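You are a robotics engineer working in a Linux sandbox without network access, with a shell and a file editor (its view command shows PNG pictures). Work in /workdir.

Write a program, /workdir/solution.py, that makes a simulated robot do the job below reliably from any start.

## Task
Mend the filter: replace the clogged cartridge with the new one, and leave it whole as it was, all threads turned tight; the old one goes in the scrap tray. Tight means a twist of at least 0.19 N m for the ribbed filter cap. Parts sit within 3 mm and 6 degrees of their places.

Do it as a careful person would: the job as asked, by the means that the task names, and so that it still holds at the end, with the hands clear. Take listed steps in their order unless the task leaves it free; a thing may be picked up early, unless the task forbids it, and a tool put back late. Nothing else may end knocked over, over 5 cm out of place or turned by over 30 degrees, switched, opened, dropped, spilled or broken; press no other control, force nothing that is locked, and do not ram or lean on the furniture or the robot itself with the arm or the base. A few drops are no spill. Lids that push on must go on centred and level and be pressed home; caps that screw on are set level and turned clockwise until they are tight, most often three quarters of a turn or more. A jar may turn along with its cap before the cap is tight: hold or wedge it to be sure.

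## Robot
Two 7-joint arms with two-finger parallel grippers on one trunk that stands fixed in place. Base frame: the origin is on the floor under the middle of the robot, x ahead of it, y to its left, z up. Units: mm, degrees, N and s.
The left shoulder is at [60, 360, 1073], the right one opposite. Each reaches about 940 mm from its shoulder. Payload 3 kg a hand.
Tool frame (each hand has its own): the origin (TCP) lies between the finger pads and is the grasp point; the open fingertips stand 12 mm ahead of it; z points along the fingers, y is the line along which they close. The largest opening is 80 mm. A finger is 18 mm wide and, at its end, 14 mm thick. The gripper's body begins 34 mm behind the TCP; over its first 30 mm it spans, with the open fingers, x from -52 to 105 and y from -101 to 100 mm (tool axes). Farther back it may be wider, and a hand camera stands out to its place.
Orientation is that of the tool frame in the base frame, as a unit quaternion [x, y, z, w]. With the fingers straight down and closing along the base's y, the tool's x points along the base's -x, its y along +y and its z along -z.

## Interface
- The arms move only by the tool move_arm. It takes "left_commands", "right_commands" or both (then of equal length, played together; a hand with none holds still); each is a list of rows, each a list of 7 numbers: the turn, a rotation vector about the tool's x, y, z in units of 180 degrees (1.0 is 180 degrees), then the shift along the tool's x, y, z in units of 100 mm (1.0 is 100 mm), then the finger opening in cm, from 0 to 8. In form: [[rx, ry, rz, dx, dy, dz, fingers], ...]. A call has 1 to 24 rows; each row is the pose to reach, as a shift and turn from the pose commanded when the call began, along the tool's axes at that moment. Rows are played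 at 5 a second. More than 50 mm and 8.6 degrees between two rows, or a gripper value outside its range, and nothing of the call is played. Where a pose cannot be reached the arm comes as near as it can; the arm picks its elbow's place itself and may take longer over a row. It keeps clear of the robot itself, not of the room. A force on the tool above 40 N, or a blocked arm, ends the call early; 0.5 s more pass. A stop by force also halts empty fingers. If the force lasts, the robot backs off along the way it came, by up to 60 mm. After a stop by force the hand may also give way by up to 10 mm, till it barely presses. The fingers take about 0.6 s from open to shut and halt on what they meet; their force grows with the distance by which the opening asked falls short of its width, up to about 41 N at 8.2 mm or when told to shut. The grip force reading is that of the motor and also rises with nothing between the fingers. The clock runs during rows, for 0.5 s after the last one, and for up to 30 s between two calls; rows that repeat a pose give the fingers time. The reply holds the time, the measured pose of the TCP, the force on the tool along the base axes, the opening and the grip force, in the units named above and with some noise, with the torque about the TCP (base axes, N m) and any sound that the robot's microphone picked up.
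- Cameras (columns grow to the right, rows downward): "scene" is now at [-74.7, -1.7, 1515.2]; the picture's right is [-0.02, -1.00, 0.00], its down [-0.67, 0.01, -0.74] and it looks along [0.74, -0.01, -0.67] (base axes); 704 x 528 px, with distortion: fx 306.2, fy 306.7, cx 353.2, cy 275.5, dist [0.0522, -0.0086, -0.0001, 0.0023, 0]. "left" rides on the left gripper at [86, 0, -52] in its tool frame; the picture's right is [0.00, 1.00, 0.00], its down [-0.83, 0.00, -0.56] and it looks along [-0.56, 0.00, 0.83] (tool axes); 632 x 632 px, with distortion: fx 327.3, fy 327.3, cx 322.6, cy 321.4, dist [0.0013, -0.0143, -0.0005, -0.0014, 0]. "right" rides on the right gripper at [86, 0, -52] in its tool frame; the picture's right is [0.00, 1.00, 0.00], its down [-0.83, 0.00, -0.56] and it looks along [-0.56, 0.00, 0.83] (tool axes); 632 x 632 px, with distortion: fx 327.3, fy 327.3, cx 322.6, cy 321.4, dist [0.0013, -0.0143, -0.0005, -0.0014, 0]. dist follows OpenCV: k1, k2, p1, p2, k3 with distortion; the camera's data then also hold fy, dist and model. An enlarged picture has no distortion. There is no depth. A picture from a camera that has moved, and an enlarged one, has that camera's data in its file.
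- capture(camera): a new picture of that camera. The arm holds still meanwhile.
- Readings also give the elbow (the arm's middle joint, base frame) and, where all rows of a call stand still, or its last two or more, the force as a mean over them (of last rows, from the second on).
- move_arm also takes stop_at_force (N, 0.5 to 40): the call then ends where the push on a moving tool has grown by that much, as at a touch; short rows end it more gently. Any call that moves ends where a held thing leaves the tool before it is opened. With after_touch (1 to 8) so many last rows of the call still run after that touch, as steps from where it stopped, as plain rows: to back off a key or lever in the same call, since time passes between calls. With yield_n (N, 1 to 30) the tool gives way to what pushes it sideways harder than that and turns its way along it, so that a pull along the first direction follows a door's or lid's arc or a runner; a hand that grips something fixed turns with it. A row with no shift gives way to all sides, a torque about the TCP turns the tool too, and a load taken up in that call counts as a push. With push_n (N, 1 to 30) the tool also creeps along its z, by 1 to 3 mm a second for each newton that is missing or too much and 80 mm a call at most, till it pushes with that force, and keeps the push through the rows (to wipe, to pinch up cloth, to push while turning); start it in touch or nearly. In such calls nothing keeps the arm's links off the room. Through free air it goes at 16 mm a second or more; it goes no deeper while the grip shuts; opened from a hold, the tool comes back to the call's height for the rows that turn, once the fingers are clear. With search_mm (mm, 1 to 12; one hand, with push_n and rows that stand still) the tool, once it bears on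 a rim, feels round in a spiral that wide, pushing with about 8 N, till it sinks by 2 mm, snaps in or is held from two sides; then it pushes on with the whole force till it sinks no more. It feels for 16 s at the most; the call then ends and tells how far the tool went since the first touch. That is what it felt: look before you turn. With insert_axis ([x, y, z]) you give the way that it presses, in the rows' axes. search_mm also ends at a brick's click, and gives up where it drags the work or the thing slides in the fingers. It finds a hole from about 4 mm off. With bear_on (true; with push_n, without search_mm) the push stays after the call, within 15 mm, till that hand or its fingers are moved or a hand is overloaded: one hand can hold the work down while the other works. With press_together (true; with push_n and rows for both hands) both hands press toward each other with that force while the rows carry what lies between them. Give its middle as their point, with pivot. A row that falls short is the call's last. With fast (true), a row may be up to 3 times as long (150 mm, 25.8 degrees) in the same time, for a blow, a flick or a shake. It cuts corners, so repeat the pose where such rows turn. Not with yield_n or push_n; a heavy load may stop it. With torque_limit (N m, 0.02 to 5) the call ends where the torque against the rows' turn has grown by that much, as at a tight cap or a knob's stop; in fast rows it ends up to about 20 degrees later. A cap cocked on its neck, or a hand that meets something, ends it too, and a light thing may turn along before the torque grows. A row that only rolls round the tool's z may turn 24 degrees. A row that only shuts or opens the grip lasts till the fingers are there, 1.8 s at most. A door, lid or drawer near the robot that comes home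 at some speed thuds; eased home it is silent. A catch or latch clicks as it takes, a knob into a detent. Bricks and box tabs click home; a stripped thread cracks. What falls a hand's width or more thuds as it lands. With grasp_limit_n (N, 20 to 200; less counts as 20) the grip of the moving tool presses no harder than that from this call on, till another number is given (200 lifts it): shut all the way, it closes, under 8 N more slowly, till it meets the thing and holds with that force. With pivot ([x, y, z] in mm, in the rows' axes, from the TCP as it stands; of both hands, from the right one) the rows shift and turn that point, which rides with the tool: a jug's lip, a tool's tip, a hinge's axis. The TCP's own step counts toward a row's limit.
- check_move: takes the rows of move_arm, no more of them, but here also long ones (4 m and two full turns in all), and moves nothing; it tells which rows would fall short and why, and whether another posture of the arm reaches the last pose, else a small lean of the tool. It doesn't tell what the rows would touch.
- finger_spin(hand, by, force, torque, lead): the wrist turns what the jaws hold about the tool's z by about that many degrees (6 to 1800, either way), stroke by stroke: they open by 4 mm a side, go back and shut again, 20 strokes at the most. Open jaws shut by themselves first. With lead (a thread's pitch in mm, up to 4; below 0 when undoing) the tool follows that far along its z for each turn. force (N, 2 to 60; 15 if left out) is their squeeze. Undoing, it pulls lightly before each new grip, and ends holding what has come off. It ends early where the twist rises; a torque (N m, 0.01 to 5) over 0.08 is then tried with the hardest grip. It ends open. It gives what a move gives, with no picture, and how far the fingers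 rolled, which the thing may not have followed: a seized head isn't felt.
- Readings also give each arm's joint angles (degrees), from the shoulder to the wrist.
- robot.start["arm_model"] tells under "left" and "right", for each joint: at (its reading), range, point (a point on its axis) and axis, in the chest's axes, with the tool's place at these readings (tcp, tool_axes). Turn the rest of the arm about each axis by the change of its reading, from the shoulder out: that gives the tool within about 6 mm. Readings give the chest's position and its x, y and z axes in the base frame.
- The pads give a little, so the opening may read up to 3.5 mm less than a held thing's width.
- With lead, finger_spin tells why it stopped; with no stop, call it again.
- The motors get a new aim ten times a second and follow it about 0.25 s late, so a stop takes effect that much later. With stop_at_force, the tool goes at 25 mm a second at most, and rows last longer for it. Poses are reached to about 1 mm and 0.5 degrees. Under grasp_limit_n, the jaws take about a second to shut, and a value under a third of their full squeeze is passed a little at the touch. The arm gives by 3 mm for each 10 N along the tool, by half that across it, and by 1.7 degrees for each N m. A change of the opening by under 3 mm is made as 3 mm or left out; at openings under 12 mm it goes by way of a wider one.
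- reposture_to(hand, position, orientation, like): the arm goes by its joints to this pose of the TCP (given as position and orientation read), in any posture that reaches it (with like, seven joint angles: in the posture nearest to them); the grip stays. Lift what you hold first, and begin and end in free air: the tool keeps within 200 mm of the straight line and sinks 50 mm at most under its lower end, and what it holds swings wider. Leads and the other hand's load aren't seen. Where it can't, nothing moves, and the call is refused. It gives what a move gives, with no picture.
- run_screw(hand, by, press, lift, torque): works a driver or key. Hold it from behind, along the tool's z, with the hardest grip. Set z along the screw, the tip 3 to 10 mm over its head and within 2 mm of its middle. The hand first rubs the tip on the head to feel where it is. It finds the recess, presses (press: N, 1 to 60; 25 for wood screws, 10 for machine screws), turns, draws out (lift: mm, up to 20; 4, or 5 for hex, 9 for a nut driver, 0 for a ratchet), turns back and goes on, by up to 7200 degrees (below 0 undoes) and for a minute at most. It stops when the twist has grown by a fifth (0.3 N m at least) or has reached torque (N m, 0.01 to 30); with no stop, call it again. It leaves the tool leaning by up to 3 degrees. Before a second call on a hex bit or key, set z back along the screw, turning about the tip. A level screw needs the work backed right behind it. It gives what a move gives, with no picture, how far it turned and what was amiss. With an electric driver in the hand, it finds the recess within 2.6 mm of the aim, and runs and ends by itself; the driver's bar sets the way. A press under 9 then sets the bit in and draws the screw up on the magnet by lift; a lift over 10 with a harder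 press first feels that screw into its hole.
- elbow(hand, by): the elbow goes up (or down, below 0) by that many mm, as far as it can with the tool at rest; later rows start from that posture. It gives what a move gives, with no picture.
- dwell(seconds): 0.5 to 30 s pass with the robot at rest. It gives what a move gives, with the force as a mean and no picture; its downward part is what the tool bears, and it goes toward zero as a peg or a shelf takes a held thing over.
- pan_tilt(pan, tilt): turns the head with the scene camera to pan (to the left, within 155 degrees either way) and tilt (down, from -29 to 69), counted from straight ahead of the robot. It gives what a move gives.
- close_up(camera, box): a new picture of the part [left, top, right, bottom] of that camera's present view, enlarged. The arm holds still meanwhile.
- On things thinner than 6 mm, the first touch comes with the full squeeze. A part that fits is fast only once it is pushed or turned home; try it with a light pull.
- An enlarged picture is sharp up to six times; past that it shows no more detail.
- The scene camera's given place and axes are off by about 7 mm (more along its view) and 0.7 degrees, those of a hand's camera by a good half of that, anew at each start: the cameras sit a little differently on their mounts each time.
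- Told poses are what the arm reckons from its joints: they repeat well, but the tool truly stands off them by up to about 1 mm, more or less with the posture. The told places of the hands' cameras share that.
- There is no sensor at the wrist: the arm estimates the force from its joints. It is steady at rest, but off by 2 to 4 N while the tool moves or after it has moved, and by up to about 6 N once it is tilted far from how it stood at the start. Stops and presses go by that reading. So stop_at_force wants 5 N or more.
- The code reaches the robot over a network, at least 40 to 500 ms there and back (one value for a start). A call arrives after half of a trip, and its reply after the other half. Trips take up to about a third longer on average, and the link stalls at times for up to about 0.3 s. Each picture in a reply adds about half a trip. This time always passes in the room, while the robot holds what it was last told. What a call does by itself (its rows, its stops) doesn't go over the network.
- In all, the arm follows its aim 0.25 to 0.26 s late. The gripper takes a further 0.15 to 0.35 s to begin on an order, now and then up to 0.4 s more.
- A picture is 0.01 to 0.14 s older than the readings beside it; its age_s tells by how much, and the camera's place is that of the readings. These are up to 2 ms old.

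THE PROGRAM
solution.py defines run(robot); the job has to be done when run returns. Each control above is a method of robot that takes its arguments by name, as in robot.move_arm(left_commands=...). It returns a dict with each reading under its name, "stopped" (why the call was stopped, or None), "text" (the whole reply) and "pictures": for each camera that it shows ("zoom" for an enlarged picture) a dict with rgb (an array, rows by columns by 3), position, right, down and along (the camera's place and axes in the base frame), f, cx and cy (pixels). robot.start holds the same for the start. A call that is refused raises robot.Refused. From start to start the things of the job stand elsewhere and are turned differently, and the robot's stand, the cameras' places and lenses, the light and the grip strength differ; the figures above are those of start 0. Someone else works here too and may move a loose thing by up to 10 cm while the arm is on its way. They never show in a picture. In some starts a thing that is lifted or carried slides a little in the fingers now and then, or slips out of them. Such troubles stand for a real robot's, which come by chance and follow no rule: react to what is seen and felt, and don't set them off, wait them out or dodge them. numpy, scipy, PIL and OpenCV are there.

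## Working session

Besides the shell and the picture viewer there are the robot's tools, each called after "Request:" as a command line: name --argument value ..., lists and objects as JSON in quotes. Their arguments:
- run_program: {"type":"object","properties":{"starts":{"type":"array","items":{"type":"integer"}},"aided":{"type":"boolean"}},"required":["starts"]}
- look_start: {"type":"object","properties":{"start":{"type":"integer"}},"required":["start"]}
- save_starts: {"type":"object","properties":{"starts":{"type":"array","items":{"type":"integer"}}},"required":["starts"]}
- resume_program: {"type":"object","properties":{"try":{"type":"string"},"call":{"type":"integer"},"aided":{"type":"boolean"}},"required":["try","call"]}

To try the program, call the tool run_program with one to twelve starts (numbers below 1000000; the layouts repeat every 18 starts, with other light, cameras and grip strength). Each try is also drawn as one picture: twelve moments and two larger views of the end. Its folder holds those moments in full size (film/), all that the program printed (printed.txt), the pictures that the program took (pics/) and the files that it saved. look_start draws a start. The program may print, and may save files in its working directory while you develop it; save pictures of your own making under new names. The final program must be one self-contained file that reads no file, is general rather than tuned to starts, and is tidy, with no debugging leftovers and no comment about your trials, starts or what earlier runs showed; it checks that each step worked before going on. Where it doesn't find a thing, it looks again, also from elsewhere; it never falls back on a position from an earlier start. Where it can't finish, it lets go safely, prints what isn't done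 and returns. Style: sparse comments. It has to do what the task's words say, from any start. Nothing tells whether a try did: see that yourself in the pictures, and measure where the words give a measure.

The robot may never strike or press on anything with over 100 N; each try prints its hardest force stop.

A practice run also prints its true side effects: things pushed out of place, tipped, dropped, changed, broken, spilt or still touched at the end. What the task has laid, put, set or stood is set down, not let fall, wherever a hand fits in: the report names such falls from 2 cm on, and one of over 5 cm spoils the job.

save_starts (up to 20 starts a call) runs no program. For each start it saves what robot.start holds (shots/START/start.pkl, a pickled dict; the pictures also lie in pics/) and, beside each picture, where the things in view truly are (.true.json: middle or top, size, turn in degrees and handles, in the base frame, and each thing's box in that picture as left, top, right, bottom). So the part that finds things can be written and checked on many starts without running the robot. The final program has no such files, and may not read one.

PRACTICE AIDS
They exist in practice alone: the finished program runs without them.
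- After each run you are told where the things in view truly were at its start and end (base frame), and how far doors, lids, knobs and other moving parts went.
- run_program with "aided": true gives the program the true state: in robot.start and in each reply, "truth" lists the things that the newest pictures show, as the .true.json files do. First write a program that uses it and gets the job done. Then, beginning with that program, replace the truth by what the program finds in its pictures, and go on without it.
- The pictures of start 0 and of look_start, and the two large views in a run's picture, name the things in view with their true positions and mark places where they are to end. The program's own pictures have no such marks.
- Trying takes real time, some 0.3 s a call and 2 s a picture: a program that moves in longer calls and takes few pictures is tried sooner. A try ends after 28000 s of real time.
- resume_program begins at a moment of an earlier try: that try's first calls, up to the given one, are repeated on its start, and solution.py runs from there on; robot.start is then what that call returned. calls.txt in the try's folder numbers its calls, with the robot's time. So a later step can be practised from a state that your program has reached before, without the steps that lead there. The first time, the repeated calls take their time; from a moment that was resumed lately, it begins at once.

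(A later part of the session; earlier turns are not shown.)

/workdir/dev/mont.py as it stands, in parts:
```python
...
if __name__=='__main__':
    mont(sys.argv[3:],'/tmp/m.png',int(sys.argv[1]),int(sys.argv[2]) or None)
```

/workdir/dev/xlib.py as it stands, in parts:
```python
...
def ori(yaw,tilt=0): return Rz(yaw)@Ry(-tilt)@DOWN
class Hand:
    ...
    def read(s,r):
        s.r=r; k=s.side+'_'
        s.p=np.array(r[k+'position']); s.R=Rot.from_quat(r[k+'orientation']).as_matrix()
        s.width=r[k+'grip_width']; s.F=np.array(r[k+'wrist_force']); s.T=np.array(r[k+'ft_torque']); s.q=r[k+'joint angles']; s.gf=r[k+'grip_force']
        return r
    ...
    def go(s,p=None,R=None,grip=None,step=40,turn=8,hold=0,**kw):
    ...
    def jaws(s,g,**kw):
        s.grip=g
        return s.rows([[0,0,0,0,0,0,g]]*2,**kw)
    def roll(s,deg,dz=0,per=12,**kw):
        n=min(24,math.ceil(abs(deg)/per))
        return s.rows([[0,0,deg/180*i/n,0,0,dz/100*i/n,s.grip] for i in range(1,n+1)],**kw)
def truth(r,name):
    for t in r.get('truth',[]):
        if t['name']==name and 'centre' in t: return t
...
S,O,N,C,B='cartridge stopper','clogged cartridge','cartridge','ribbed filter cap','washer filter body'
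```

```bash
cd /workdir; cat > dev/colstat.py <<'EOF'
import pickle,json,numpy as np,cv2
def proj(p,P):
    c=(np.asarray(P,float)-p['position'])@np.array([p['right'],p['down'],p['along']]).T
    x,y=c[...,0]/c[...,2],c[...,1]/c[...,2]; r2=x*x+y*y; k=p['dist']; s=1+k[0]*r2+k[1]*r2*r2
    return np.stack([p['f']*x*s+p['cx'],p['fy']*y*s+p['cy']],-1)
for i in range(18):
    d=pickle.load(open(f'shots/{i}/start.pkl','rb'))
    for c in ['scene','right']:
        p=d['pictures'][c]; im=cv2.GaussianBlur(p['rgb'].astype(np.float32),(0,0),0.8)+4
        u,v=np.log(im[...,0]/im[...,1]),np.log(im[...,2]/im[...,1]); g=(u<-0.12)&(v<-0.1)
        tab=np.median(im[g],0); s=f'{i:2d} {c:5s} table {np.log(tab[0]/tab[1]):.2f} {np.log(tab[2]/tab[1]):.2f} {tab[1]:.0f} |'
        for t in json.load(open(f'shots/{i}/pics/000_{c}.true.json'))['things']:
            if t['name'] in('cartridge','ribbed filter cap','scrap tray') and 'box' in t:
                l,tp,r,b=t['box']; x,y=(l+r)//2,(tp+b)//2
                if 0<=x<im.shape[1] and 0<=y<im.shape[0]: s+=f" {t['name'][:4]} {u[y,x]:.2f} {v[y,x]:.2f} {im[y,x].max()/tab[1]:.2f} |"
        if i<9 or c=='scene': print(s)
EOF
python3 dev/colstat.py
```

```text
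 0 scene table -0.31 -0.25 116 | cart -0.08 -0.10 1.35 | ribb -0.72 0.50 0.81 | scra 1.03 -0.24 1.19 |
 0 right table -0.29 -0.22 124 | cart -0.04 -0.06 1.37 | ribb -0.71 0.56 0.92 |
 1 scene table -0.20 -0.31 141 | cart 0.02 -0.16 1.33 | ribb -0.48 0.44 0.83 | scra 1.10 -0.25 1.05 |
 1 right table -0.18 -0.30 138 | cart 0.03 -0.15 1.20 | ribb -0.52 0.47 0.96 |
 2 scene table -0.23 -0.26 111 | cart 0.01 -0.12 1.46 | ribb -0.58 0.50 0.83 | scra 1.11 -0.21 1.35 |
 2 right table -0.26 -0.25 127 | cart -0.03 -0.10 1.34 | ribb -0.60 0.51 0.82 | scra 1.12 -0.21 1.16 |
 3 scene table -0.27 -0.24 109 | cart -0.05 -0.11 1.31 | ribb -0.59 0.50 0.79 | scra 1.04 -0.19 1.19 |
 3 right table -0.22 -0.27 116 | cart 0.01 -0.13 1.29 | ribb -0.55 0.51 0.91 | scra 1.08 -0.24 1.08 |
 4 scene table -0.23 -0.23 118 | cart 0.01 -0.09 1.31 | ribb -0.58 0.51 0.79 | scra 1.07 -0.19 1.26 |
 4 right table -0.24 -0.24 115 | cart -0.00 -0.06 1.35 | ribb -0.52 0.48 0.88 | scra 1.07 -0.19 1.12 |
 5 scene table -0.17 -0.30 130 | cart 0.08 -0.14 1.46 | ribb -0.48 0.44 0.75 | scra 1.17 -0.27 1.32 |
 5 right table -0.20 -0.29 137 | cart 0.05 -0.12 1.46 | ribb -0.54 0.46 0.74 |
 6 scene table -0.24 -0.24 134 | cart 0.01 -0.10 1.26 | ribb -0.54 0.49 0.73 | scra 1.09 -0.20 1.28 |
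 6 right table -0.28 -0.21 143 | cart -0.03 -0.06 1.25 | ribb -0.63 0.57 0.87 | scra 1.06 -0.17 1.17 |
 7 scene table -0.24 -0.25 75 | cart -0.02 -0.13 1.27 | ribb -0.60 0.51 0.91 | scra 1.11 -0.24 1.09 |
 7 right table -0.22 -0.26 102 | cart 0.00 -0.12 1.19 | ribb -0.52 0.52 0.90 |
 8 scene table -0.21 -0.29 114 | cart 0.03 -0.16 1.34 | ribb -0.61 0.46 0.77 | scra 1.15 -0.23 1.30 |
 8 right table -0.17 -0.28 110 | cart 0.06 -0.13 1.79 | ribb -0.45 0.46 0.98 | scra 1.13 -0.26 1.02 |
 9 scene table -0.19 -0.26 111 | cart 0.06 -0.11 1.45 | ribb -0.54 0.50 0.82 | scra 1.16 -0.23 1.23 |
10 scene table -0.20 -0.29 107 | cart 0.04 -0.16 1.24 | ribb -0.58 0.43 0.72 | scra 1.11 -0.28 1.15 |
11 scene table -0.28 -0.18 105 | cart -0.04 -0.03 1.36 | ribb -0.68 0.61 0.85 | scra 1.04 -0.14 1.22 |
12 scene table -0.23 -0.30 124 | cart 0.04 -0.15 1.27 | ribb -0.54 0.46 0.76 | scra 1.13 -0.27 1.25 |
13 scene table -0.21 -0.28 131 | cart 0.02 -0.13 1.39 | ribb -0.56 0.47 0.78 | scra 1.08 -0.21 1.12 |
14 scene table -0.25 -0.27 111 | cart -0.00 -0.12 1.23 | ribb -0.62 0.50 0.83 | scra 1.09 -0.23 1.28 |
15 scene table -0.25 -0.24 121 | cart 0.01 -0.10 1.28 | ribb -0.51 0.49 0.79 | scra 1.08 -0.17 1.25 |
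16 scene table -0.21 -0.24 106 | cart 0.03 -0.11 1.38 | ribb -0.67 0.53 0.78 | scra 1.12 -0.21 1.34 |
17 scene table -0.21 -0.29 118 | cart 0.03 -0.15 1.28 | ribb -0.50 0.44 0.75 | scra 1.10 -0.24 1.17 |
```

Request:
save_starts --starts '[18,19,20,21,22,23,24,25,26,27,28,29,30,31,32,33,34,35]'

```text
shots/18: start.pkl, pics/000_scene.true.json, pics/000_right.true.json, pics/000_left.true.json
shots/19: start.pkl, pics/000_scene.true.json, pics/000_right.true.json, pics/000_left.true.json
shots/20: start.pkl, pics/000_scene.true.json, pics/000_right.true.json, pics/000_left.true.json
shots/21: start.pkl, pics/000_scene.true.json, pics/000_right.true.json, pics/000_left.true.json
shots/22: start.pkl, pics/000_scene.true.json, pics/000_right.true.json, pics/000_left.true.json
shots/23: start.pkl, pics/000_scene.true.json, pics/000_right.true.json, pics/000_left.true.json
shots/24: start.pkl, pics/000_scene.true.json, pics/000_right.true.json, pics/000_left.true.json
shots/25: start.pkl, pics/000_scene.true.json, pics/000_right.true.json, pics/000_left.true.json
shots/26: start.pkl, pics/000_scene.true.json, pics/000_right.true.json, pics/000_left.true.json
shots/27: start.pkl, pics/000_scene.true.json, pics/000_right.true.json, pics/000_left.true.json
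shots/28: start.pkl, pics/000_scene.true.json, pics/000_right.true.json, pics/000_left.true.json
shots/29: start.pkl, pics/000_scene.true.json, pics/000_right.true.json, pics/000_left.true.json
shots/30: start.pkl, pics/000_scene.true.json, pics/000_right.true.json, pics/000_left.true.json
shots/31: start.pkl, pics/000_scene.true.json, pics/000_right.true.json, pics/000_left.true.json
shots/32: start.pkl, pics/000_scene.true.json, pics/000_right.true.json, pics/000_left.true.json
shots/33: start.pkl, pics/000_scene.true.json, pics/000_right.true.json, pics/000_left.true.json
shots/34: start.pkl, pics/000_scene.true.json, pics/000_right.true.json, pics/000_left.true.json
shots/35: start.pkl, pics/000_scene.true.json, pics/000_right.true.json, pics/000_left.true.json
```

```bash
cd /workdir; python3 -c "
import pickle,json
for i in range(18):
    s=''
    for k in (i,i+18):
        T={t['name']:t for t in json.load(open(f'shots/{k}/pics/000_scene.true.json'))['things'] if 'centre' in t}
        s+=str([(T[n]['centre'],T[n]['yaw']) for n in ('washer filter body','cartridge','scrap tray') if n in T]).replace('.0','')+' || '
    print(i,s)
"
```

```text
0 [([741, -124, 802], -112), ([674, -344, 794], -13), ([670, 260, 757], -90)] || [([741, -124, 802], -112), ([674, -344, 794], -13), ([670, 260, 757], -90)] || 
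1 [([578, -100, 802], -73), ([604, -290, 794], -173), ([620, 260, 757], -90)] || [([578, -100, 802], -73), ([604, -290, 794], -173), ([620, 260, 757], -90)] || 
2 [([676, -34, 802], -95), ([772, -208, 794], 131), ([720, 210, 757], -90)] || [([676, -34, 802], -95), ([772, -208, 794], 131), ([720, 210, 757], -90)] || 
3 [([759, -148, 802], -152), ([719, -304, 794], 58), ([720, 260, 757], -90)] || [([759, -148, 802], -152), ([719, -304, 794], 58)] || 
4 [([751, 17, 802], -137), ([592, -7, 794], -3), ([720, 310, 757], -90)] || [([751, 17, 802], -137), ([592, -7, 794], -3), ([720, 310, 757], -90)] || 
5 [([643, -162, 802], -126), ([483, -85, 794], 154), ([570, 210, 757], -90)] || [([643, -162, 802], -126), ([483, -85, 794], 154), ([570, 210, 757], -90)] || 
6 [([713, -41, 802], -80), ([652, -262, 794], -171), ([720, 210, 757], -90)] || [([713, -41, 802], -80), ([652, -262, 794], -171), ([720, 210, 757], -90)] || 
7 [([560, -1, 802], -71), ([658, -366, 794], 113), ([570, 310, 757], -90)] || [([560, -1, 802], -71), ([658, -366, 794], 113), ([570, 310, 757], -90)] || 
8 [([657, -13, 802], -88), ([680, -210, 794], 5), ([620, 210, 757], -90)] || [([657, -13, 802], -88), ([680, -210, 794], 5), ([620, 210, 757], -90)] || 
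9 [([807, -108, 802], -63), ([664, -138, 794], 28), ([770, 360, 757], -90)] || [([807, -108, 802], -63), ([664, -138, 794], 28)] || 
10 [([738, 26, 802], -122), ([886, -87, 794], -103), ([670, 360, 757], -90)] || [([738, 26, 802], -122), ([886, -87, 794], -103), ([670, 360, 757], -90)] || 
11 [([725, -40, 802], -174), ([622, -254, 794], 5), ([670, 260, 757], -90)] || [([725, -40, 802], -174), ([622, -254, 794], 5), ([670, 260, 757], -90)] || 
12 [([689, -165, 802], -15), ([515, -397, 794], -129), ([620, 210, 757], -90)] || [([689, -165, 802], -15), ([515, -397, 794], -129), ([620, 210, 757], -90)] || 
13 [([686, 8, 802], -77), ([647, -194, 794], -155), ([620, 310, 757], -90)] || [([686, 8, 802], -77), ([647, -194, 794], -155), ([620, 310, 757], -90)] || 
14 [([655, 52, 802], -103), ([605, -134, 794], -36), ([670, 310, 757], -90)] || [([655, 52, 802], -103), ([605, -134, 794], -36), ([670, 310, 757], -90)] || 
15 [([638, -130, 802], -72), ([505, -172, 794], -9), ([620, 210, 757], -90)] || [([638, -130, 802], -72), ([505, -172, 794], -9), ([620, 210, 757], -90)] || 
16 [([790, -137, 802], -141), ([633, -98, 794], -146), ([720, 210, 757], -90)] || [([790, -137, 802], -141), ([633, -98, 794], -146)] || 
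17 [([711, 54, 802], -82), ([665, -172, 794], -38), ([720, 360, 757], -90)] || [([711, 54, 802], -82), ([665, -172, 794], -38), ([720, 360, 757], -90)] || 
```

```bash
cd /workdir; cat > dev/x1.py <<'EOF'
import pickle
def run(robot):
    h=Hand(robot,'right'); L=Hand(robot,'left'); D=[]
    def snap(tag,at=None,size=100):
        r=robot.capture(camera='right'); p=r['pictures']['right']
        D.append(dict(tag=tag,pic=p,p=h.p,R=h.R,w=h.width,truth=r['truth']))
        if at is not None:
            c=np.array([p['right'],p['down'],p['along']])@(np.array(at)-p['position']); u,v=p['f']*c[:2]/c[2]+[p['cx'],p['cy']]; s=min(300,size/2*p['f']/c[2])
            u,v=np.clip([u,v],s,631-s)
            z=robot.close_up(camera='right',box=[int(u-s),int(v-s),int(u+s),int(v+s)])
            D.append(dict(tag=tag+'z',pic=z['pictures']['zoom'],p=h.p,R=h.R,w=h.width,truth=r['truth']))
    def around(tag,c,top,size,mid):
        for yaw,tilt,dz in ((-30,0,40),(50,0,70),(130,0,40),(25,30,40),(25,55,30)):
            R=ori(yaw,tilt); h.go(np.r_[c,top]-R[:,2]*dz,R,hold=3); snap(tag,[*c,mid],size)
    c=np.array(truth(robot.start,B)['centre'][:2]); n=np.array(truth(robot.start,N)['centre'][:2])
    L.go([420,340,1120],hold=2); h.go([420,-340,1120],hold=2)
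    r=robot.capture(camera='scene'); D.append(dict(tag='scene',pic=r['pictures']['scene'],truth=r['truth']))
    r=robot.close_up(camera='scene',box=[260,130,500,330]); D.append(dict(tag='scenez',pic=r['pictures']['zoom'],truth=r['truth']))
    h.go([*c,1000],ori(0),hold=1)
    around('cap',c,915,130,870)
    h.go([*c,1000],ori(0),hold=1); h.go([*c,897],ori(-20),hold=2); z=897
    for k in range(8):
        h.jaws(0); h.roll(-150,-1.25,per=20); z+=1.25
        if k==7: break
        h.jaws(7); h.roll(150,0,per=22); h.go([*c,z],ori(-20),hold=1)
    h.go([*c,975],hold=1); h.go([*c,975],ori(20),hold=2); snap('capheld',[*c,960],100)
    k=n+[-40,-130]; h.go([*k,975],ori(0),hold=1); h.go([*k,810],hold=1); h.go([*k,775],step=4,stop_at_force=5); h.jaws(8); h.go([*k,850],hold=2); snap('capfree',[*k,775])
    h.go([*k,960],hold=1); h.go([*c,960],ori(20),hold=1)
    around('stopper',c,905,100,875)
    h.go([*c,960],ori(25),hold=1); h.go([*c,908],grip=4,hold=2); h.jaws(0); h.go([*c,935],hold=2); snap('stopperheld',[*c,910],80)
    h.go([*n,935],ori(10),hold=2); snap('new',[*n,800],140); h.go([*n,885],hold=2); snap('plug',[*n,860],70)
    h.go([*n,860],step=2,stop_at_force=5); h.jaws(5); h.go([*n,960],hold=1); h.go([*c,960],ori(25),hold=1)
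    around('old',c,891,100,865)
    h.go([*c,960],ori(25),hold=1); h.go([*c,882],hold=2); h.jaws(0); h.go([*c,985],hold=2); snap('oldheld',[*c,920],150)
    o=c+[-130,70]; h.go([*o,985],hold=1); h.go([*o,860],hold=1); h.go([*o,820],step=4,stop_at_force=5); h.jaws(6); h.go([*o,960],hold=1); h.go([*c,960],ori(25),hold=1)
    around('body',c,875,150,830)
    pickle.dump(D,open('dims.pkl','wb'))
EOF
cat dev/xlib.py dev/x1.py > solution.py
```

```text
(no output)
```

Request:
run_program --starts '[13]' --aided true

```text
start 13: the program ran to its end; ended at 194 s after 145 calls; force stops 0; side effects: none; picture: runs/010_start13/film.png
truly, at the start (base frame, mm): washer filter body middle [686.0, 8.0, 802.0], turned -77.0 degrees; cartridge middle [647.0, -194.0, 794.0], turned -155.0 degrees; ribbed filter cap middle [686.0, 8.0, 882.0], turned -77.0 degrees; clogged cartridge middle [686.0, 8.0, 837.0], turned -77.0 degrees; scrap tray top [620.0, 310.0, 744.0], turned -90.0 degrees; scrap tray middle [620.0, 310.0, 757.0], turned -90.0 degrees
truly, at the end (base frame, mm): washer filter body middle [686.0, 7.0, 802.0], turned -77.0 degrees; cartridge middle [647.0, -194.0, 794.0], turned -155.0 degrees; ribbed filter cap middle [607.0, -325.0, 773.0], turned -78.0 degrees; clogged cartridge middle [556.0, 77.0, 794.0], turned -78.0 degrees; scrap tray top [620.0, 310.0, 744.0], turned -90.0 degrees; filter leaflet middle [942.0, -24.0, 873.0], turned -77.0 degrees; scrap tray middle [620.0, 310.0, 757.0], turned -90.0 degrees
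```

```bash
cd /workdir; d=$(ls -d runs/* | tail -1); find $d -name '*.pkl'; ls /workdir
```

```text
runs/010_start13/dims.pkl
dev
pics
runs
shots
solution.py
start0
```

```bash
cd /workdir; cat > dev/a_head.py <<'EOF'
"""Replaces the clogged cartridge of the washer filter. Units: mm, degrees, N."""
import itertools
import math
from collections import namedtuple

import cv2
import numpy as np
from scipy.spatial.transform import Rotation

UP = np.array([0.0, 0.0, 1.0])
norm = np.linalg.norm


def unit(v):
    return v / np.maximum(norm(v, axis=-1, keepdims=True), 1e-9)


def turn(vector):
    return Rotation.from_rotvec(vector, degrees=True).as_matrix()


def angle(a, b):
    return math.degrees(math.acos(np.clip(a @ b, -1, 1)))


def frame(axis):
    x = unit(np.cross([0, 1, 0] if abs(axis[1]) < 0.9 else [1, 0, 0], axis))
    return np.column_stack([x, np.cross(axis, x), axis])


def ramp(x, low, high):
    return np.clip((x - low) / (high - low), 0, 1)


EOF
cat > dev/b_shapes.py <<'EOF'
# ---------------------------------------------------------------- shapes

class Shape:
    """A round solid made of pieces: (colour, outline as (radius, height) pairs)."""

    def __init__(self, *pieces):
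        self.pieces = [(colour, np.array(line, float)) for colour, line in pieces]
        self.corners = np.vstack([line for _, line in self.pieces])
        self.radius, self.height = self.corners.max(0)
        self.section = np.zeros((int(self.height * 4) + 24, int(self.radius * 4) + 24), np.uint8)
        for _, line in self.pieces:
            cv2.fillPoly(self.section, [np.int32(np.round(line * 4) + [0, 12])], 1)
        self.section = cv2.erode(self.section, np.ones((5, 5), np.uint8)) > 0

    def under(self, other, height):
        return Shape(*self.pieces, *[(c, line + [0, height]) for c, line in other.pieces])


class Part(namedtuple("Part", "shape foot axis")):
    """A shape somewhere in the room."""

    def point(self, height):
        return self.foot + height * self.axis

    @property
    def middle(self):
        return self.point(self.shape.height / 2)

    @property
    def lean(self):
        return angle(self.axis, UP)

    def contains(self, points):
        d = points - self.foot
        h = d @ self.axis
        r = np.sqrt(np.maximum(np.einsum("...i,...i", d, d) - h * h, 0))
        rows, columns = self.shape.section.shape
        return self.shape.section[np.clip(h * 4 + 12.5, 0, rows - 1).astype(int),
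                                  np.minimum(r * 4 + 0.5, columns - 1).astype(int)]

    def edges(self, eye, spacing):
        """Points on the rims and flanks as seen from eye, with their tangents and colours."""
        axes = frame(self.axis)
        e = (eye - self.foot) @ axes
        bearing, distance = math.atan2(e[1], e[0]), max(math.hypot(e[0], e[1]), 1e-6)
        points, tangents, colours = [], [], []
        for colour, line in self.shape.pieces:
            if colour is None:
                continue
            before = sum(map(len, points))
            for r, h in line[line[:, 0] > 0]:
                a = bearing + np.linspace(0, 2 * np.pi, int(6.3 * r / spacing) + 6, endpoint=False)
                points.append(np.column_stack([r * np.cos(a), r * np.sin(a), np.full_like(a, h)]))
                tangents.append(np.column_stack([-np.sin(a), np.cos(a), 0 * a]))
            for (r0, h0), (r1, h1) in zip(line, line[1:]):
                if h1 - h0 < 3:
                    continue
                cosine = (r0 + (r1 - r0) / (h1 - h0) * (e[2] - h0)) / distance
                for side in (-1, 1) if abs(cosine) < 1 else ():
                    a = bearing + side * math.acos(cosine)
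                    p, q = (np.array([r * math.cos(a), r * math.sin(a), h]) for r, h in ((r0, h0), (r1, h1)))
                    t = np.linspace(0, 1, int((h1 - h0) / spacing) + 3)[1:-1, None]
                    points.append(p + t * (q - p))
                    tangents.append(0 * t + unit(q - p))
            colours += [colour] * (sum(map(len, points)) - before)
        return np.vstack(points) @ axes.T + self.foot, np.vstack(tangents) @ axes.T, np.array(colours)


BLUE, WHITE, BROWN, BLACK, RED, GREEN = range(6)
CARTRIDGE_OUTLINE = [(6.5, 0), (17, 0), (17, 108), (6.5, 108)]
NEW = Shape((WHITE, CARTRIDGE_OUTLINE))
OLD = Shape((BROWN, CARTRIDGE_OUTLINE))
CAP = Shape((BLUE, [(23, 0), (27, 0), (27, 60), (24, 66), (0, 66), (0, 63), (22.9, 63)]))
STOPPER = Shape((BLACK, [(0, 0), (5.7, 0), (5.7, 8), (16.5, 8), (16.5, 12), (7.5, 12), (7.5, 27), (0, 27)]))
BODY = Shape((BLUE, [(0, 8), (28, 8), (28, 40), (0, 40)]),
             (None, [(0, 40), (22, 40), (22, 105), (0, 105)]),
             (BLUE, [(20, 105), (27, 105), (27, 109), (22.5, 109), (22.5, 125), (20, 125)]))


EOF
cat > dev/c_vision.py <<'EOF'
# ---------------------------------------------------------------- vision

Edges = namedtuple("Edges", "points normals colours outer")


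def sample(image, pixels):
    flat = np.float32(pixels).reshape(-1, pixels.shape[-2], 2)
    values = cv2.remap(image, flat, None, cv2.INTER_LINEAR, borderMode=cv2.BORDER_REPLICATE)
    return values.reshape(pixels.shape[:-1] + image.shape[2:])


class Camera:
    """What is learnt about a camera: how it sits on its mount, and the table's colour in it."""

    def __init__(self, name):
        self.name = name
        self.error = np.zeros(6)
        self.table_colour = None


class View:
    """A picture with its geometry and colour classes. jaws: pose and opening of its hand."""

    def __init__(self, camera, picture, jaws=None):
        self.camera, self.jaws = camera, jaws
        self.told_eye = np.array(picture["position"], float)
        self.told_axes = np.column_stack([picture[k] for k in ("right", "down", "along")])
        self.f = np.array([picture["f"], picture.get("fy", picture["f"])])
        self.centre = np.array([picture["cx"], picture["cy"]])
        self.dist = picture.get("dist", np.zeros(5))
        rgb = np.float32(picture["rgb"])
        self.size = np.array(rgb.shape[1::-1])
        self.tone = np.sqrt(rgb + 4) * 16
        self.blurred = {}
        smooth = cv2.GaussianBlur(rgb, (0, 0), 0.9) + 4
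        u, v = (np.log(smooth[..., k] / smooth[..., 1]) for k in (0, 2))
        greenish = (u < -0.12) & (v < -0.1)
        if camera.table_colour is None or greenish.mean() > 0.1:
            camera.table_colour = np.median(smooth[greenish], 0)
        red, green, blue = camera.table_colour
        u, v = u - math.log(red / green) - 0.24, v - math.log(blue / green) - 0.14
        light = smooth.max(2) / green
        is_blue = ramp(v - u, 0.22, 0.38) * ramp(v, 0.05, 0.2)
        grey = ramp(u, -0.18, -0.1) * ramp(u, 0.35, 0.2) * ramp(v, -0.35, -0.2) * (1 - is_blue)
        self.classes = np.float32(np.dstack([
            is_blue,
            grey * ramp(light, 0.4, 0.6),
            ramp(u, 0.2, 0.35) * ramp(v, -0.3, -0.5),
            grey * ramp(light, 0.8, 0.6),
            ramp(u, 0.6, 0.8) * ramp(v, -0.55, -0.4),
            ramp(u, -0.1, -0.16) * ramp(v, 0.05, -0.03)]))

    def pose(self, error=None):
        error = self.camera.error if error is None else error
        return self.told_eye + self.told_axes @ error[:3], self.told_axes @ turn(error[3:])

    @property
    def eye(self):
        return self.pose()[0]

    def project(self, points, error=None):
        eye, axes = self.pose(error)
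        c = (points - eye) @ axes
        x, y = (np.clip(c[..., k] / np.maximum(c[..., 2], 1), -1.6, 1.6) for k in (0, 1))
        k1, k2, p1, p2, k3 = self.dist
        r2 = x * x + y * y
        radial = 1 + r2 * (k1 + r2 * (k2 + r2 * k3))
        return np.stack([x * radial + 2 * p1 * x * y + p2 * (r2 + 2 * x * x),
                         y * radial + 2 * p2 * x * y + p1 * (r2 + 2 * y * y)], -1) * self.f + self.centre

    def shows(self, pixels):
        return ((pixels > 2) & (pixels < self.size - 3)).all(-1)

    def scale(self, point):
        """Pixels to the mm at that point."""
        eye, axes = self.pose()
        return self.f[0] / max((point - eye) @ axes[:, 2], 30)

    def soft(self, sigma):
        sigma = round(max(sigma, 0.6), 1)
        if sigma not in self.blurred:
            self.blurred[sigma] = cv2.GaussianBlur(self.tone, (0, 0), sigma)
        return self.blurred[sigma]

    def in_hand(self, points):
        position, axes, opening = self.jaws
        x, y, z = np.moveaxis((points - position) @ axes, -1, 0)
        y = np.abs(y) - opening / 2
        finger = (abs(x) < 11) & (z < 13) & (y > 0.5) & (y < 17 + 0.8 * np.maximum(-z - 5, 0))
        return finger | ((z < -33) & (abs(x) < 35) & (y < 70))

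    def edges(self, part, others=(), spacing=2.5):
        """The part's edges that can be seen here; normals of outer ones point away from it."""
        eye = self.eye
        points, tangents, colours = part.edges(eye, spacing)
        rays = unit(eye - points)
        steps = np.arange(1.0, 125, 1.5)[:, None]
        ahead = points[:, None] + steps * rays[:, None]
        hidden = part.contains(ahead).any(1)
        for other in others:
            hidden |= other.contains(ahead).any(1)
        if self.jaws:
            hidden |= self.in_hand(ahead[:, ::2][:, :25]).any(1)
        points, tangents, colours, rays = (a[~hidden] for a in (points, tangents, colours, rays))
        normals = unit(np.cross(tangents, rays))
        line = np.arange(-110, 110, 2.0)[:, None] * rays[:, None]
        plus, minus = (part.contains((points + s * normals)[:, None] + line).any(1) for s in (2, -2))
        normals[plus] *= -1
        return Edges(points, normals, colours, plus != minus)

    def across(self, edges):
        at = self.project(edges.points)
        return at, unit(self.project(edges.points + 0.1 * edges.normals) - at)

    def match(self, edges, shifts, reach):
        """For each shift of the part, how well its outline parts its colour from another."""
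        edges = Edges(*(a[edges.outer] for a in edges))
        if len(edges.points) < 8:
            return np.zeros(len(shifts))
        gap = max(reach * self.scale(edges.points.mean(0)), 1.2)
        step = gap * self.across(edges)[1]
        at = self.project(edges.points + shifts[:, None])
        image = self.soft(gap / 2.5)
        contrast = norm(sample(image, at + step) - sample(image, at - step), axis=-1)
        inside, outside = (self.classes[p[..., 1], p[..., 0], edges.colours] for p in
                           (np.clip(at + s * step + 0.5, 0, self.size - 1).astype(int) for s in (-1, 1)))
        seen = self.shows(at)
        merit = inside * np.maximum(contrast / (contrast + 25), 0.8 * (1 - outside)) * seen
        return merit.sum(1) / np.maximum(seen.sum(1), 0.7 * seen.shape[1])

    def trace(self, edges, reach):
        """The picture's own edges within reach: their pixels, directions and weights."""
        at, normals = self.across(edges)
        if not len(at):
            return at, normals, np.zeros(0)
        width = max(reach * self.scale(edges.points.mean(0)), 1.5)
        offsets = np.linspace(-width, width, 21)
        gap = max(width / 6, 0.7)
        pixels = at[:, None] + offsets[:, None] * normals[:, None]
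        along = gap * 1.5 * normals[:, None, ::-1] * [1, -1]
        image = self.soft(gap * 0.8)
        change = sum(sample(image, pixels + k * along + gap * normals[:, None])
                     - sample(image, pixels + k * along - gap * normals[:, None]) for k in (-1, 0, 1))
        strength = norm(change, axis=-1) / 3
        peaks = (strength[:, 1:-1] > strength[:, :-2]) & (strength[:, 1:-1] >= strength[:, 2:])
        best = np.argmax(peaks * strength[:, 1:-1] * np.exp(-(offsets[1:-1] / width) ** 2), 1) + 1
        rows = np.arange(len(at))
        a, b, c = (strength[rows, best + k] for k in (-1, 0, 1))
        found = offsets[best] + np.clip((a - c) / (2 * np.minimum(a - 2 * b + c, -1e-6)), -0.5, 0.5) * width / 10
        weights = peaks.any(1) * self.shows(at) * ramp(b, 3, 18)
        return at + found[:, None] * normals, normals, weights


def moved(part, change):
    rotation = turn(frame(part.axis)[:, :2] @ change[3:5])
    axis = rotation @ part.axis
    return Part(part.shape, part.middle + change[:3] - axis * part.shape.height / 2, axis), rotation


def fit(views, part, others=(), give=(10, 10, 10, 5, 5), reaches=(3, 2, 1, 0.7), camera=None):
    """Lays the part on the pictures' edges. give: how far its place (mm) and lean (degrees)
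    may be off. With camera, that camera's mounting error is found as well."""
    spread = np.r_[give, (4, 4, 4, 0.5, 0.5, 0.5) if camera else ()]
    first, x = part, np.r_[np.zeros(5), camera.error if camera else ()]
    for reach in reaches:
        traces = []
        for view in views:
            edges = view.edges(part, others)
            local = (edges.points - part.middle) @ moved(first, x)[1]
            traces.append((view, local, view.scale(part.middle), *view.trace(edges, reach)))
        weights = np.concatenate([t[-1] for t in traces])

        def misses(x):
            now, rotation = moved(first, x)
            return np.concatenate([
                ((view.project(local @ rotation.T + now.middle, x[5:] if view.camera is camera else None)
                  - found) * normals).sum(1) / scale for view, local, scale, found, normals, _ in traces])

        for _ in range(4):
            miss = misses(x)
            slopes = np.column_stack([(misses(x + 0.01 * e) - miss) / 0.01 for e in np.eye(len(x))])
            w = weights / (1 + (miss / (0.35 * reach)) ** 2) / reach ** 2
            x = x - np.linalg.solve(slopes.T * w @ slopes + np.diag(spread ** -2.0),
                                    slopes.T * w @ miss + x / spread ** 2)
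        part = moved(first, x)[0]
        if camera:
            camera.error = x[5:]
    return part


def merit(view, part, others=(), reach=1.2):
    return view.match(view.edges(part, others), np.zeros((1, 3)), reach)[0]


def slide(views, part, span, others=(), directions=np.eye(3)[:2]):
    """The part shifted by up to span along the directions to where it matches best."""
    while span > 2.5:
        line = np.linspace(-span, span, 17)
        shifts = np.array(list(itertools.product(line, repeat=len(directions)))) @ directions
        scores = sum(view.match(view.edges(part, others, 4), shifts, max(span / 8, 1.5)) for view in views)
        part = part._replace(foot=part.foot + shifts[np.argmax(scores - 1e-4 * norm(shifts, axis=1))])
        span /= 4
    return part


EOF
cat > dev/tv.py <<'EOF'
import pickle,sys,time
for f in ('a_head','b_shapes','c_vision'): exec(open(f'/workdir/dev/{f}.py').read())
np.set_printoptions(precision=2,suppress=True,linewidth=160)
def overlay(view,rgb,parts,others=(),k=1):
    im=cv2.resize(rgb,None,fx=k,fy=k,interpolation=cv2.INTER_CUBIC).copy()
    for part in parts:
        e=view.edges(part,[o for o in list(others)+list(parts) if o is not part])
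        for p,o in zip(view.project(e.points),e.outer):
            cv2.circle(im,tuple(np.int32(((p+.5)*k-.5)*16)),16,(255,255,0) if o else (255,0,255),-1,cv2.LINE_AA,4)
    return im
def sheet(ims,cols=3,out='/tmp/m.png',size=None):
    if size: ims=[cv2.resize(i,(size,int(size*i.shape[0]/i.shape[1])),interpolation=cv2.INTER_AREA) for i in ims]
    h=max(i.shape[0] for i in ims); w=max(i.shape[1] for i in ims); rows=-(-len(ims)//cols)
    M=np.zeros((h*rows,w*cols,3),np.uint8)
    for k,i in enumerate(ims): M[h*(k//cols):h*(k//cols)+i.shape[0],w*(k%cols):w*(k%cols)+i.shape[1]]=i
    cv2.imwrite(out,M[...,::-1])
def classimg(v):
    return np.uint8(np.clip(v.classes@np.array([[0,0,255],[200,200,200],[200,110,0],[120,0,120],[255,0,0],[0,110,0]]),0,255))
EOF
cat > dev/t1.py <<'EOF'
exec(open('/workdir/dev/tv.py').read())
D=pickle.load(open('runs/010_start13/dims.pkl','rb'))
cam=Camera('right')
for d in D:
    if 'p' in d: d['v']=View(cam,d['pic'],(d['p'],d['R'],d['w']))
V=lambda t:[d for d in D if d['tag']==t]
cap=Part(CAP,np.array([686,8,849.]),UP)
vs=[d['v'] for d in V('cap')]
t=time.time()
cap=fit(vs,cap,give=(10,10,10,.01,.01),reaches=(6,5,4,3,2,1,.7),camera=cam); print(cap.foot,cam.error,time.time()-t)
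body=Part(BODY,np.array([686,8,740.]),UP)
ims=[]
d=V('capz')[4]; ims.append(overlay(d['v'],d['pic']['rgb'],[cap,body]))
d=V('capz')[1]; ims.append(overlay(d['v'],d['pic']['rgb'],[cap,body]))
old=Part(OLD,np.array([686,8,783.]),UP); st=Part(STOPPER,np.array([686,8,883.]),UP)
for i in (4,1): d=V('stopperz')[i]; ims.append(overlay(d['v'],d['pic']['rgb'],[old,st,body]))
for i in (4,1): d=V('bodyz')[i]; ims.append(overlay(d['v'],d['pic']['rgb'],[body]))
sheet(ims)
EOF
python3 dev/t1.py
```

```text
[684.61   8.03 849.83] [ 0.55 -3.    0.12 -0.29  0.   -0.1 ] 0.3943753242492676
```

View /tmp/m.png

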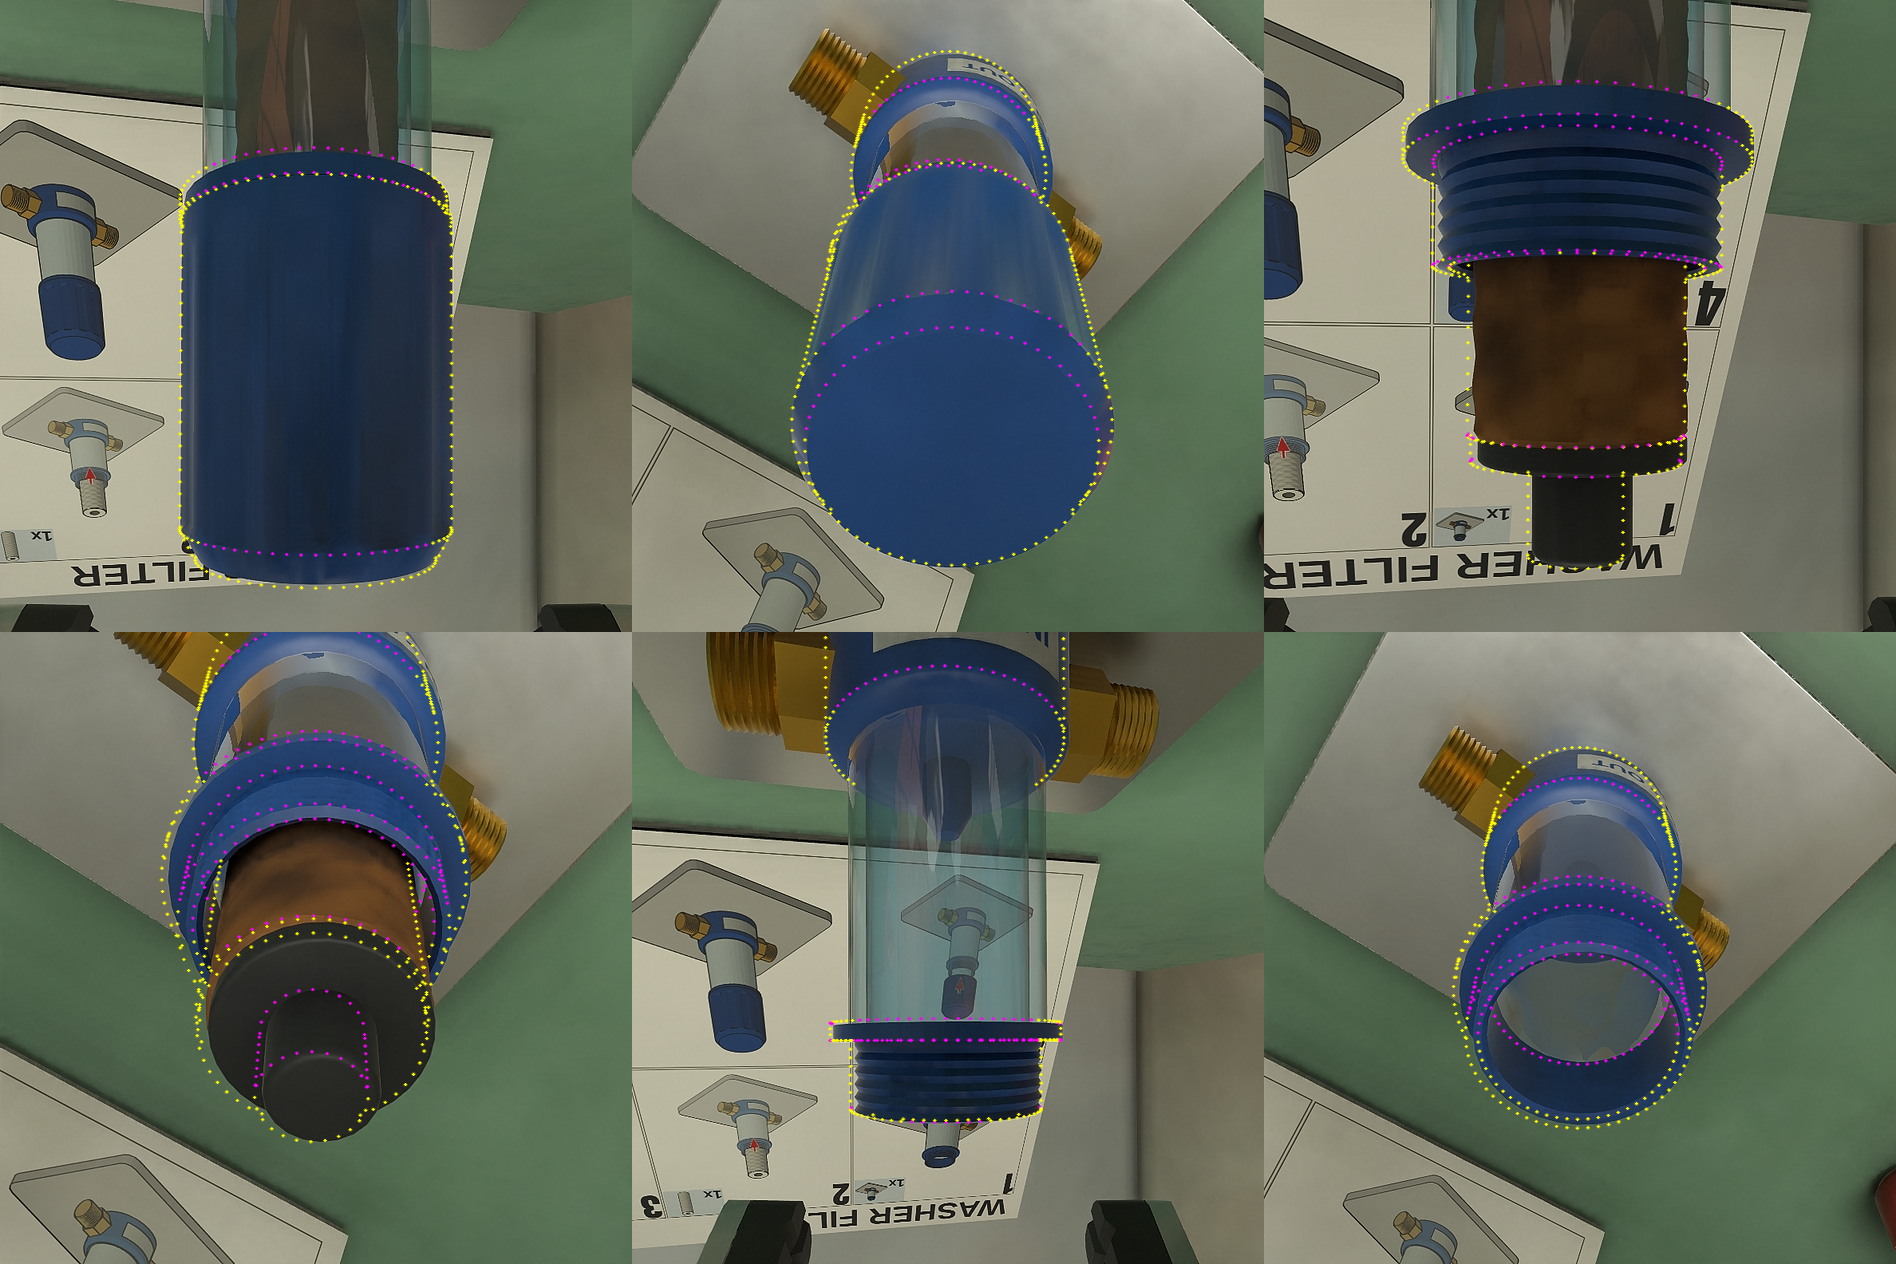

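```bash
cd /workdir; cat > dev/t2.py <<'EOF'
exec(open('/workdir/dev/tv.py').read())
D=pickle.load(open('runs/010_start13/dims.pkl','rb'))
cam=Camera('right')
for d in D:
    if 'p' in d: d['v']=View(cam,d['pic'],(d['p'],d['R'],d['w']))
V=lambda t:[d['v'] for d in D if d['tag']==t]
def dims(name,views,part,others=(),give=(1,1,.5,.3,.3),reach=1.3):
    G={}
    for v in views:
        p=fit([v],part,others,give,reaches=(2,1.5,1))
        e=v.edges(p,others,1.5); at,n=v.across(e); found,_,w=v.trace(e,reach)
        sc=np.array([v.scale(q) for q in e.points]); res=((found-at)*n).sum(1)/sc
        d=e.points-p.foot; h=d@p.axis; er=d-h[:,None]*p.axis; r=norm(er,axis=1); er=unit(er)
        for i in range(len(r)):
            k=(round(r[i],1),round(h[i],1))
            if norm(part.shape.corners-k,axis=1).min()>.06: k=(round(r[i]*2)/2,-1)
            G.setdefault(k,[]).append((e.normals[i]@er[i],e.normals[i]@p.axis,res[i],w[i]))
        print('   ',p.foot,round(p.lean,1),end='')
    print('\n',name)
    for k,L in sorted(G.items(),key=lambda t:t[0][::-1]):
        L=np.array(L); x=np.zeros(2)
        if len(L)<10: continue
        for it in range(10):
            w=L[:,3]/(1+((L[:,:2]@x-L[:,2])/.2)**2); A=L[:,:2]; x=np.linalg.solve(A.T*w@A+.3*np.eye(2),A.T*w@L[:,2])
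        print('  ',np.array(k),'n',len(L),'w %.2f'%L[:,3].mean(),'inl %.2f'%(w.sum()/len(L)),'dr,dh',x)
F=BODY.under(CAP,109)
f=fit(V('cap')+V('capz'),Part(F,np.array([686,8,740.]),UP),give=(10,10,10,.01,.01),reaches=(6,5,4,3,2,1,.7),camera=cam); print(f.foot,cam.error)
dims('filter',V('capz'),f)
b=fit(V('bodyz'),f._replace(shape=BODY),give=(3,3,3,.01,.01)); print(b.foot)
dims('body',V('bodyz'),b)
o=Part(OLD,b.point(43),UP); o=fit(V('oldz'),o,[b],give=(3,3,.1,2,2)); print(o.foot,o.lean)
dims('old',V('oldz'),o,[b])
s=Part(STOPPER,o.point(100),UP); s=fit(V('stopperz'),s,[b,o],give=(3,3,1,2,2)); print(s.foot,s.lean)
dims('stopper',V('stopperz'),s,[b,o])
n=Part(NEW,np.array([647,-194,740.]),UP)
dims('new',V('newz'),n)
EOF
python3 dev/t2.py
```

```text
[684.6    7.99 741.25] [ 0.41 -2.83 -0.1  -0.29  0.04 -0.25]
    [684.47   7.83 741.21] 0.1    [684.45   8.07 741.47] 0.1    [684.65   7.53 741.36] 0.1    [684.94   8.02 741.34] 0.1    [685.15   8.02 740.88] 0.1
 filter
   [24.5 -1. ] n 10 w 1.00 inl 0.79 dr,dh [-0.14 -0.07]
   [25. -1.] n 10 w 1.00 inl 0.83 dr,dh [-0.13 -0.06]
   [25.5 -1. ] n 10 w 1.00 inl 0.64 dr,dh [-0.17 -0.08]
   [26. -1.] n 10 w 1.00 inl 0.52 dr,dh [-0.06 -0.03]
   [26.5 -1. ] n 10 w 1.00 inl 0.51 dr,dh [-0.01 -0.01]
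   [27. -1.] n 440 w 0.97 inl 0.68 dr,dh [0.05 0.  ]
   [28. -1.] n 220 w 0.62 inl 0.25 dr,dh [ 0.15 -0.  ]
   [28.  8.] n 283 w 0.36 inl 0.11 dr,dh [-0.85  1.45]
   [28. 40.] n 387 w 0.66 inl 0.40 dr,dh [0.36 1.38]
   [ 27. 105.] n 279 w 1.00 inl 0.53 dr,dh [-0.6  -0.05]
   [ 27. 109.] n 558 w 0.80 inl 0.46 dr,dh [ 0.17 -0.09]
   [ 27. 169.] n 365 w 0.76 inl 0.51 dr,dh [0.11 0.08]
   [ 24. 175.] n 473 w 0.76 inl 0.52 dr,dh [-0.2   0.06]
[684.94   8.2  740.58]
    [685.24   7.42 739.99] 0.2    [685.09   8.43 739.86] 0.2    [684.32   7.39 740.16] 0.4    [685.53   8.74 740.17] 0.2    [685.45   8.74 740.44] 0.2
 body
   [22.5 -1. ] n 110 w 0.91 inl 0.49 dr,dh [-0.45 -0.  ]
   [27. -1.] n 30 w 1.00 inl 0.62 dr,dh [-0.19  0.  ]
   [28. -1.] n 220 w 0.92 inl 0.40 dr,dh [0.2 0. ]
   [28.  8.] n 283 w 0.44 inl 0.17 dr,dh [-0.36  1.76]
   [28. 40.] n 397 w 0.84 inl 0.39 dr,dh [0.64 0.16]
   [ 20. 105.] n 125 w 1.00 inl 0.73 dr,dh [-0.65  0.19]
   [ 27. 105.] n 287 w 0.99 inl 0.78 dr,dh [-0.12  0.18]
   [ 22.5 109. ] n 241 w 0.55 inl 0.37 dr,dh [-0.32 -0.09]
   [ 27. 109.] n 371 w 0.88 inl 0.62 dr,dh [-0.07 -0.17]
   [ 20. 125.] n 373 w 0.94 inl 0.47 dr,dh [0.16 0.18]
   [ 22.5 125. ] n 449 w 0.95 inl 0.64 dr,dh [-0.36 -0.43]
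[684.75   8.36 783.51] 0.22578884312265138
    [685.28   8.06 783.36] 0.3    [684.93   8.58 783.24] 0.2    [684.15   8.41 783.19] 0.2    [684.9    8.64 783.1 ] 0.2    [685.39   8.89 783.21] 0.2
 old
   [17. -1.] n 264 w 0.98 inl 0.69 dr,dh [-0.27  0.  ]
   [  6.5 108. ] n 132 w 1.00 inl 0.92 dr,dh [0.01 0.17]
   [ 17. 108.] n 349 w 0.86 inl 0.50 dr,dh [-0.33 -0.57]
[684.74   8.35 883.28] 0.38621444755695483
    [685.43   8.07 883.24] 0.4    [685.1    8.93 883.23] 0.4    [684.29   8.36 883.13] 0.4    [685.04   8.59 883.24] 0.4    [684.91   8.4  883.11] 0.4
 stopper
   [ 7.5 -1. ] n 108 w 0.98 inl 0.70 dr,dh [ 0.43 -0.  ]
   [16.5 -1. ] n 30 w 1.00 inl 0.85 dr,dh [-0.17 -0.  ]
   [16.5  8. ] n 190 w 1.00 inl 0.75 dr,dh [-0.23  0.17]
   [ 7.5 12. ] n 84 w 0.80 inl 0.65 dr,dh [0.34 0.23]
   [16.5 12. ] n 293 w 0.92 inl 0.56 dr,dh [-0.3  -0.05]
   [ 7.5 27. ] n 169 w 0.89 inl 0.52 dr,dh [-0.07 -0.1 ]
    [ 648.09 -192.98  739.75] 0.3
 new
   [17. -1.] n 146 w 1.00 inl 0.95 dr,dh [-0.08  0.  ]
   [17.  0.] n 39 w 1.00 inl 0.59 dr,dh [-0.14  0.43]
   [  6.5 108. ] n 33 w 1.00 inl 0.98 dr,dh [0.04 0.19]
   [ 17. 108.] n 77 w 0.96 inl 0.74 dr,dh [-0.21 -0.95]
```

```bash
cd /workdir; python3 - <<'EOF'
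import re
s=open('dev/b_shapes.py').read()
i=s.index('CARTRIDGE_OUTLINE =')
s=s[:i]+'''CARTRIDGE_OUTLINE = [(6.5, 0), (16.8, 0.5), (16.8, 107.3), (6.5, 108.1)]
NEW = Shape((WHITE, CARTRIDGE_OUTLINE))
OLD = Shape((BROWN, CARTRIDGE_OUTLINE))
CAP = Shape((BLUE, [(23, 0), (27.1, 0), (27.1, 60), (23.8, 66), (0, 66), (0, 63), (22.9, 63)]))
STOPPER = Shape((BLACK, [(0, 0), (5.7, 0), (5.7, 8), (16.3, 8.1), (16.2, 12), (7.9, 12.1), (7.8, 26.7), (0, 27)]))
BODY = Shape((BLUE, [(0, 10), (28.2, 10), (28.2, 40.5), (0, 41)]),
             (None, [(0, 40), (22, 40), (22, 105), (0, 105)]),
             (BLUE, [(19.6, 105.2), (26.8, 105.1), (26.9, 108.9), (22.1, 109), (22.1, 124.7), (20.1, 125.1)]))


'''
open('dev/b_shapes.py','w').write(s)
EOF
cat > dev/t3.py <<'EOF'
exec(open('/workdir/dev/tv.py').read())
D=pickle.load(open('runs/010_start13/dims.pkl','rb'))
cam=Camera('scene'); ims=[]
for d in D[:2]:
    v=View(cam,d['pic']); im=d['pic']['rgb'].copy()
    R=turn([0,0,-77+90]); c=np.array([942,-24,740.])
    for run,col in ((0,(255,0,0)),(38,(0,0,255))):
        P=np.array([[-96.5,210,0],[-96.5,-210,0],[run,-210,265],[run,210,265]])@R.T+c
        cv2.polylines(im,[np.int32(v.project(P))],True,col,1)
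    ims+=[im,classimg(v)]
cam=Camera('right')
for t,i in (('stopper',3),('new',0)):
    d=[d for d in D if d['tag']==t][i]; ims.append(classimg(View(cam,d['pic'])))
sheet(ims,cols=3)
EOF
python3 dev/t3.py
```

```text
(no output)
```

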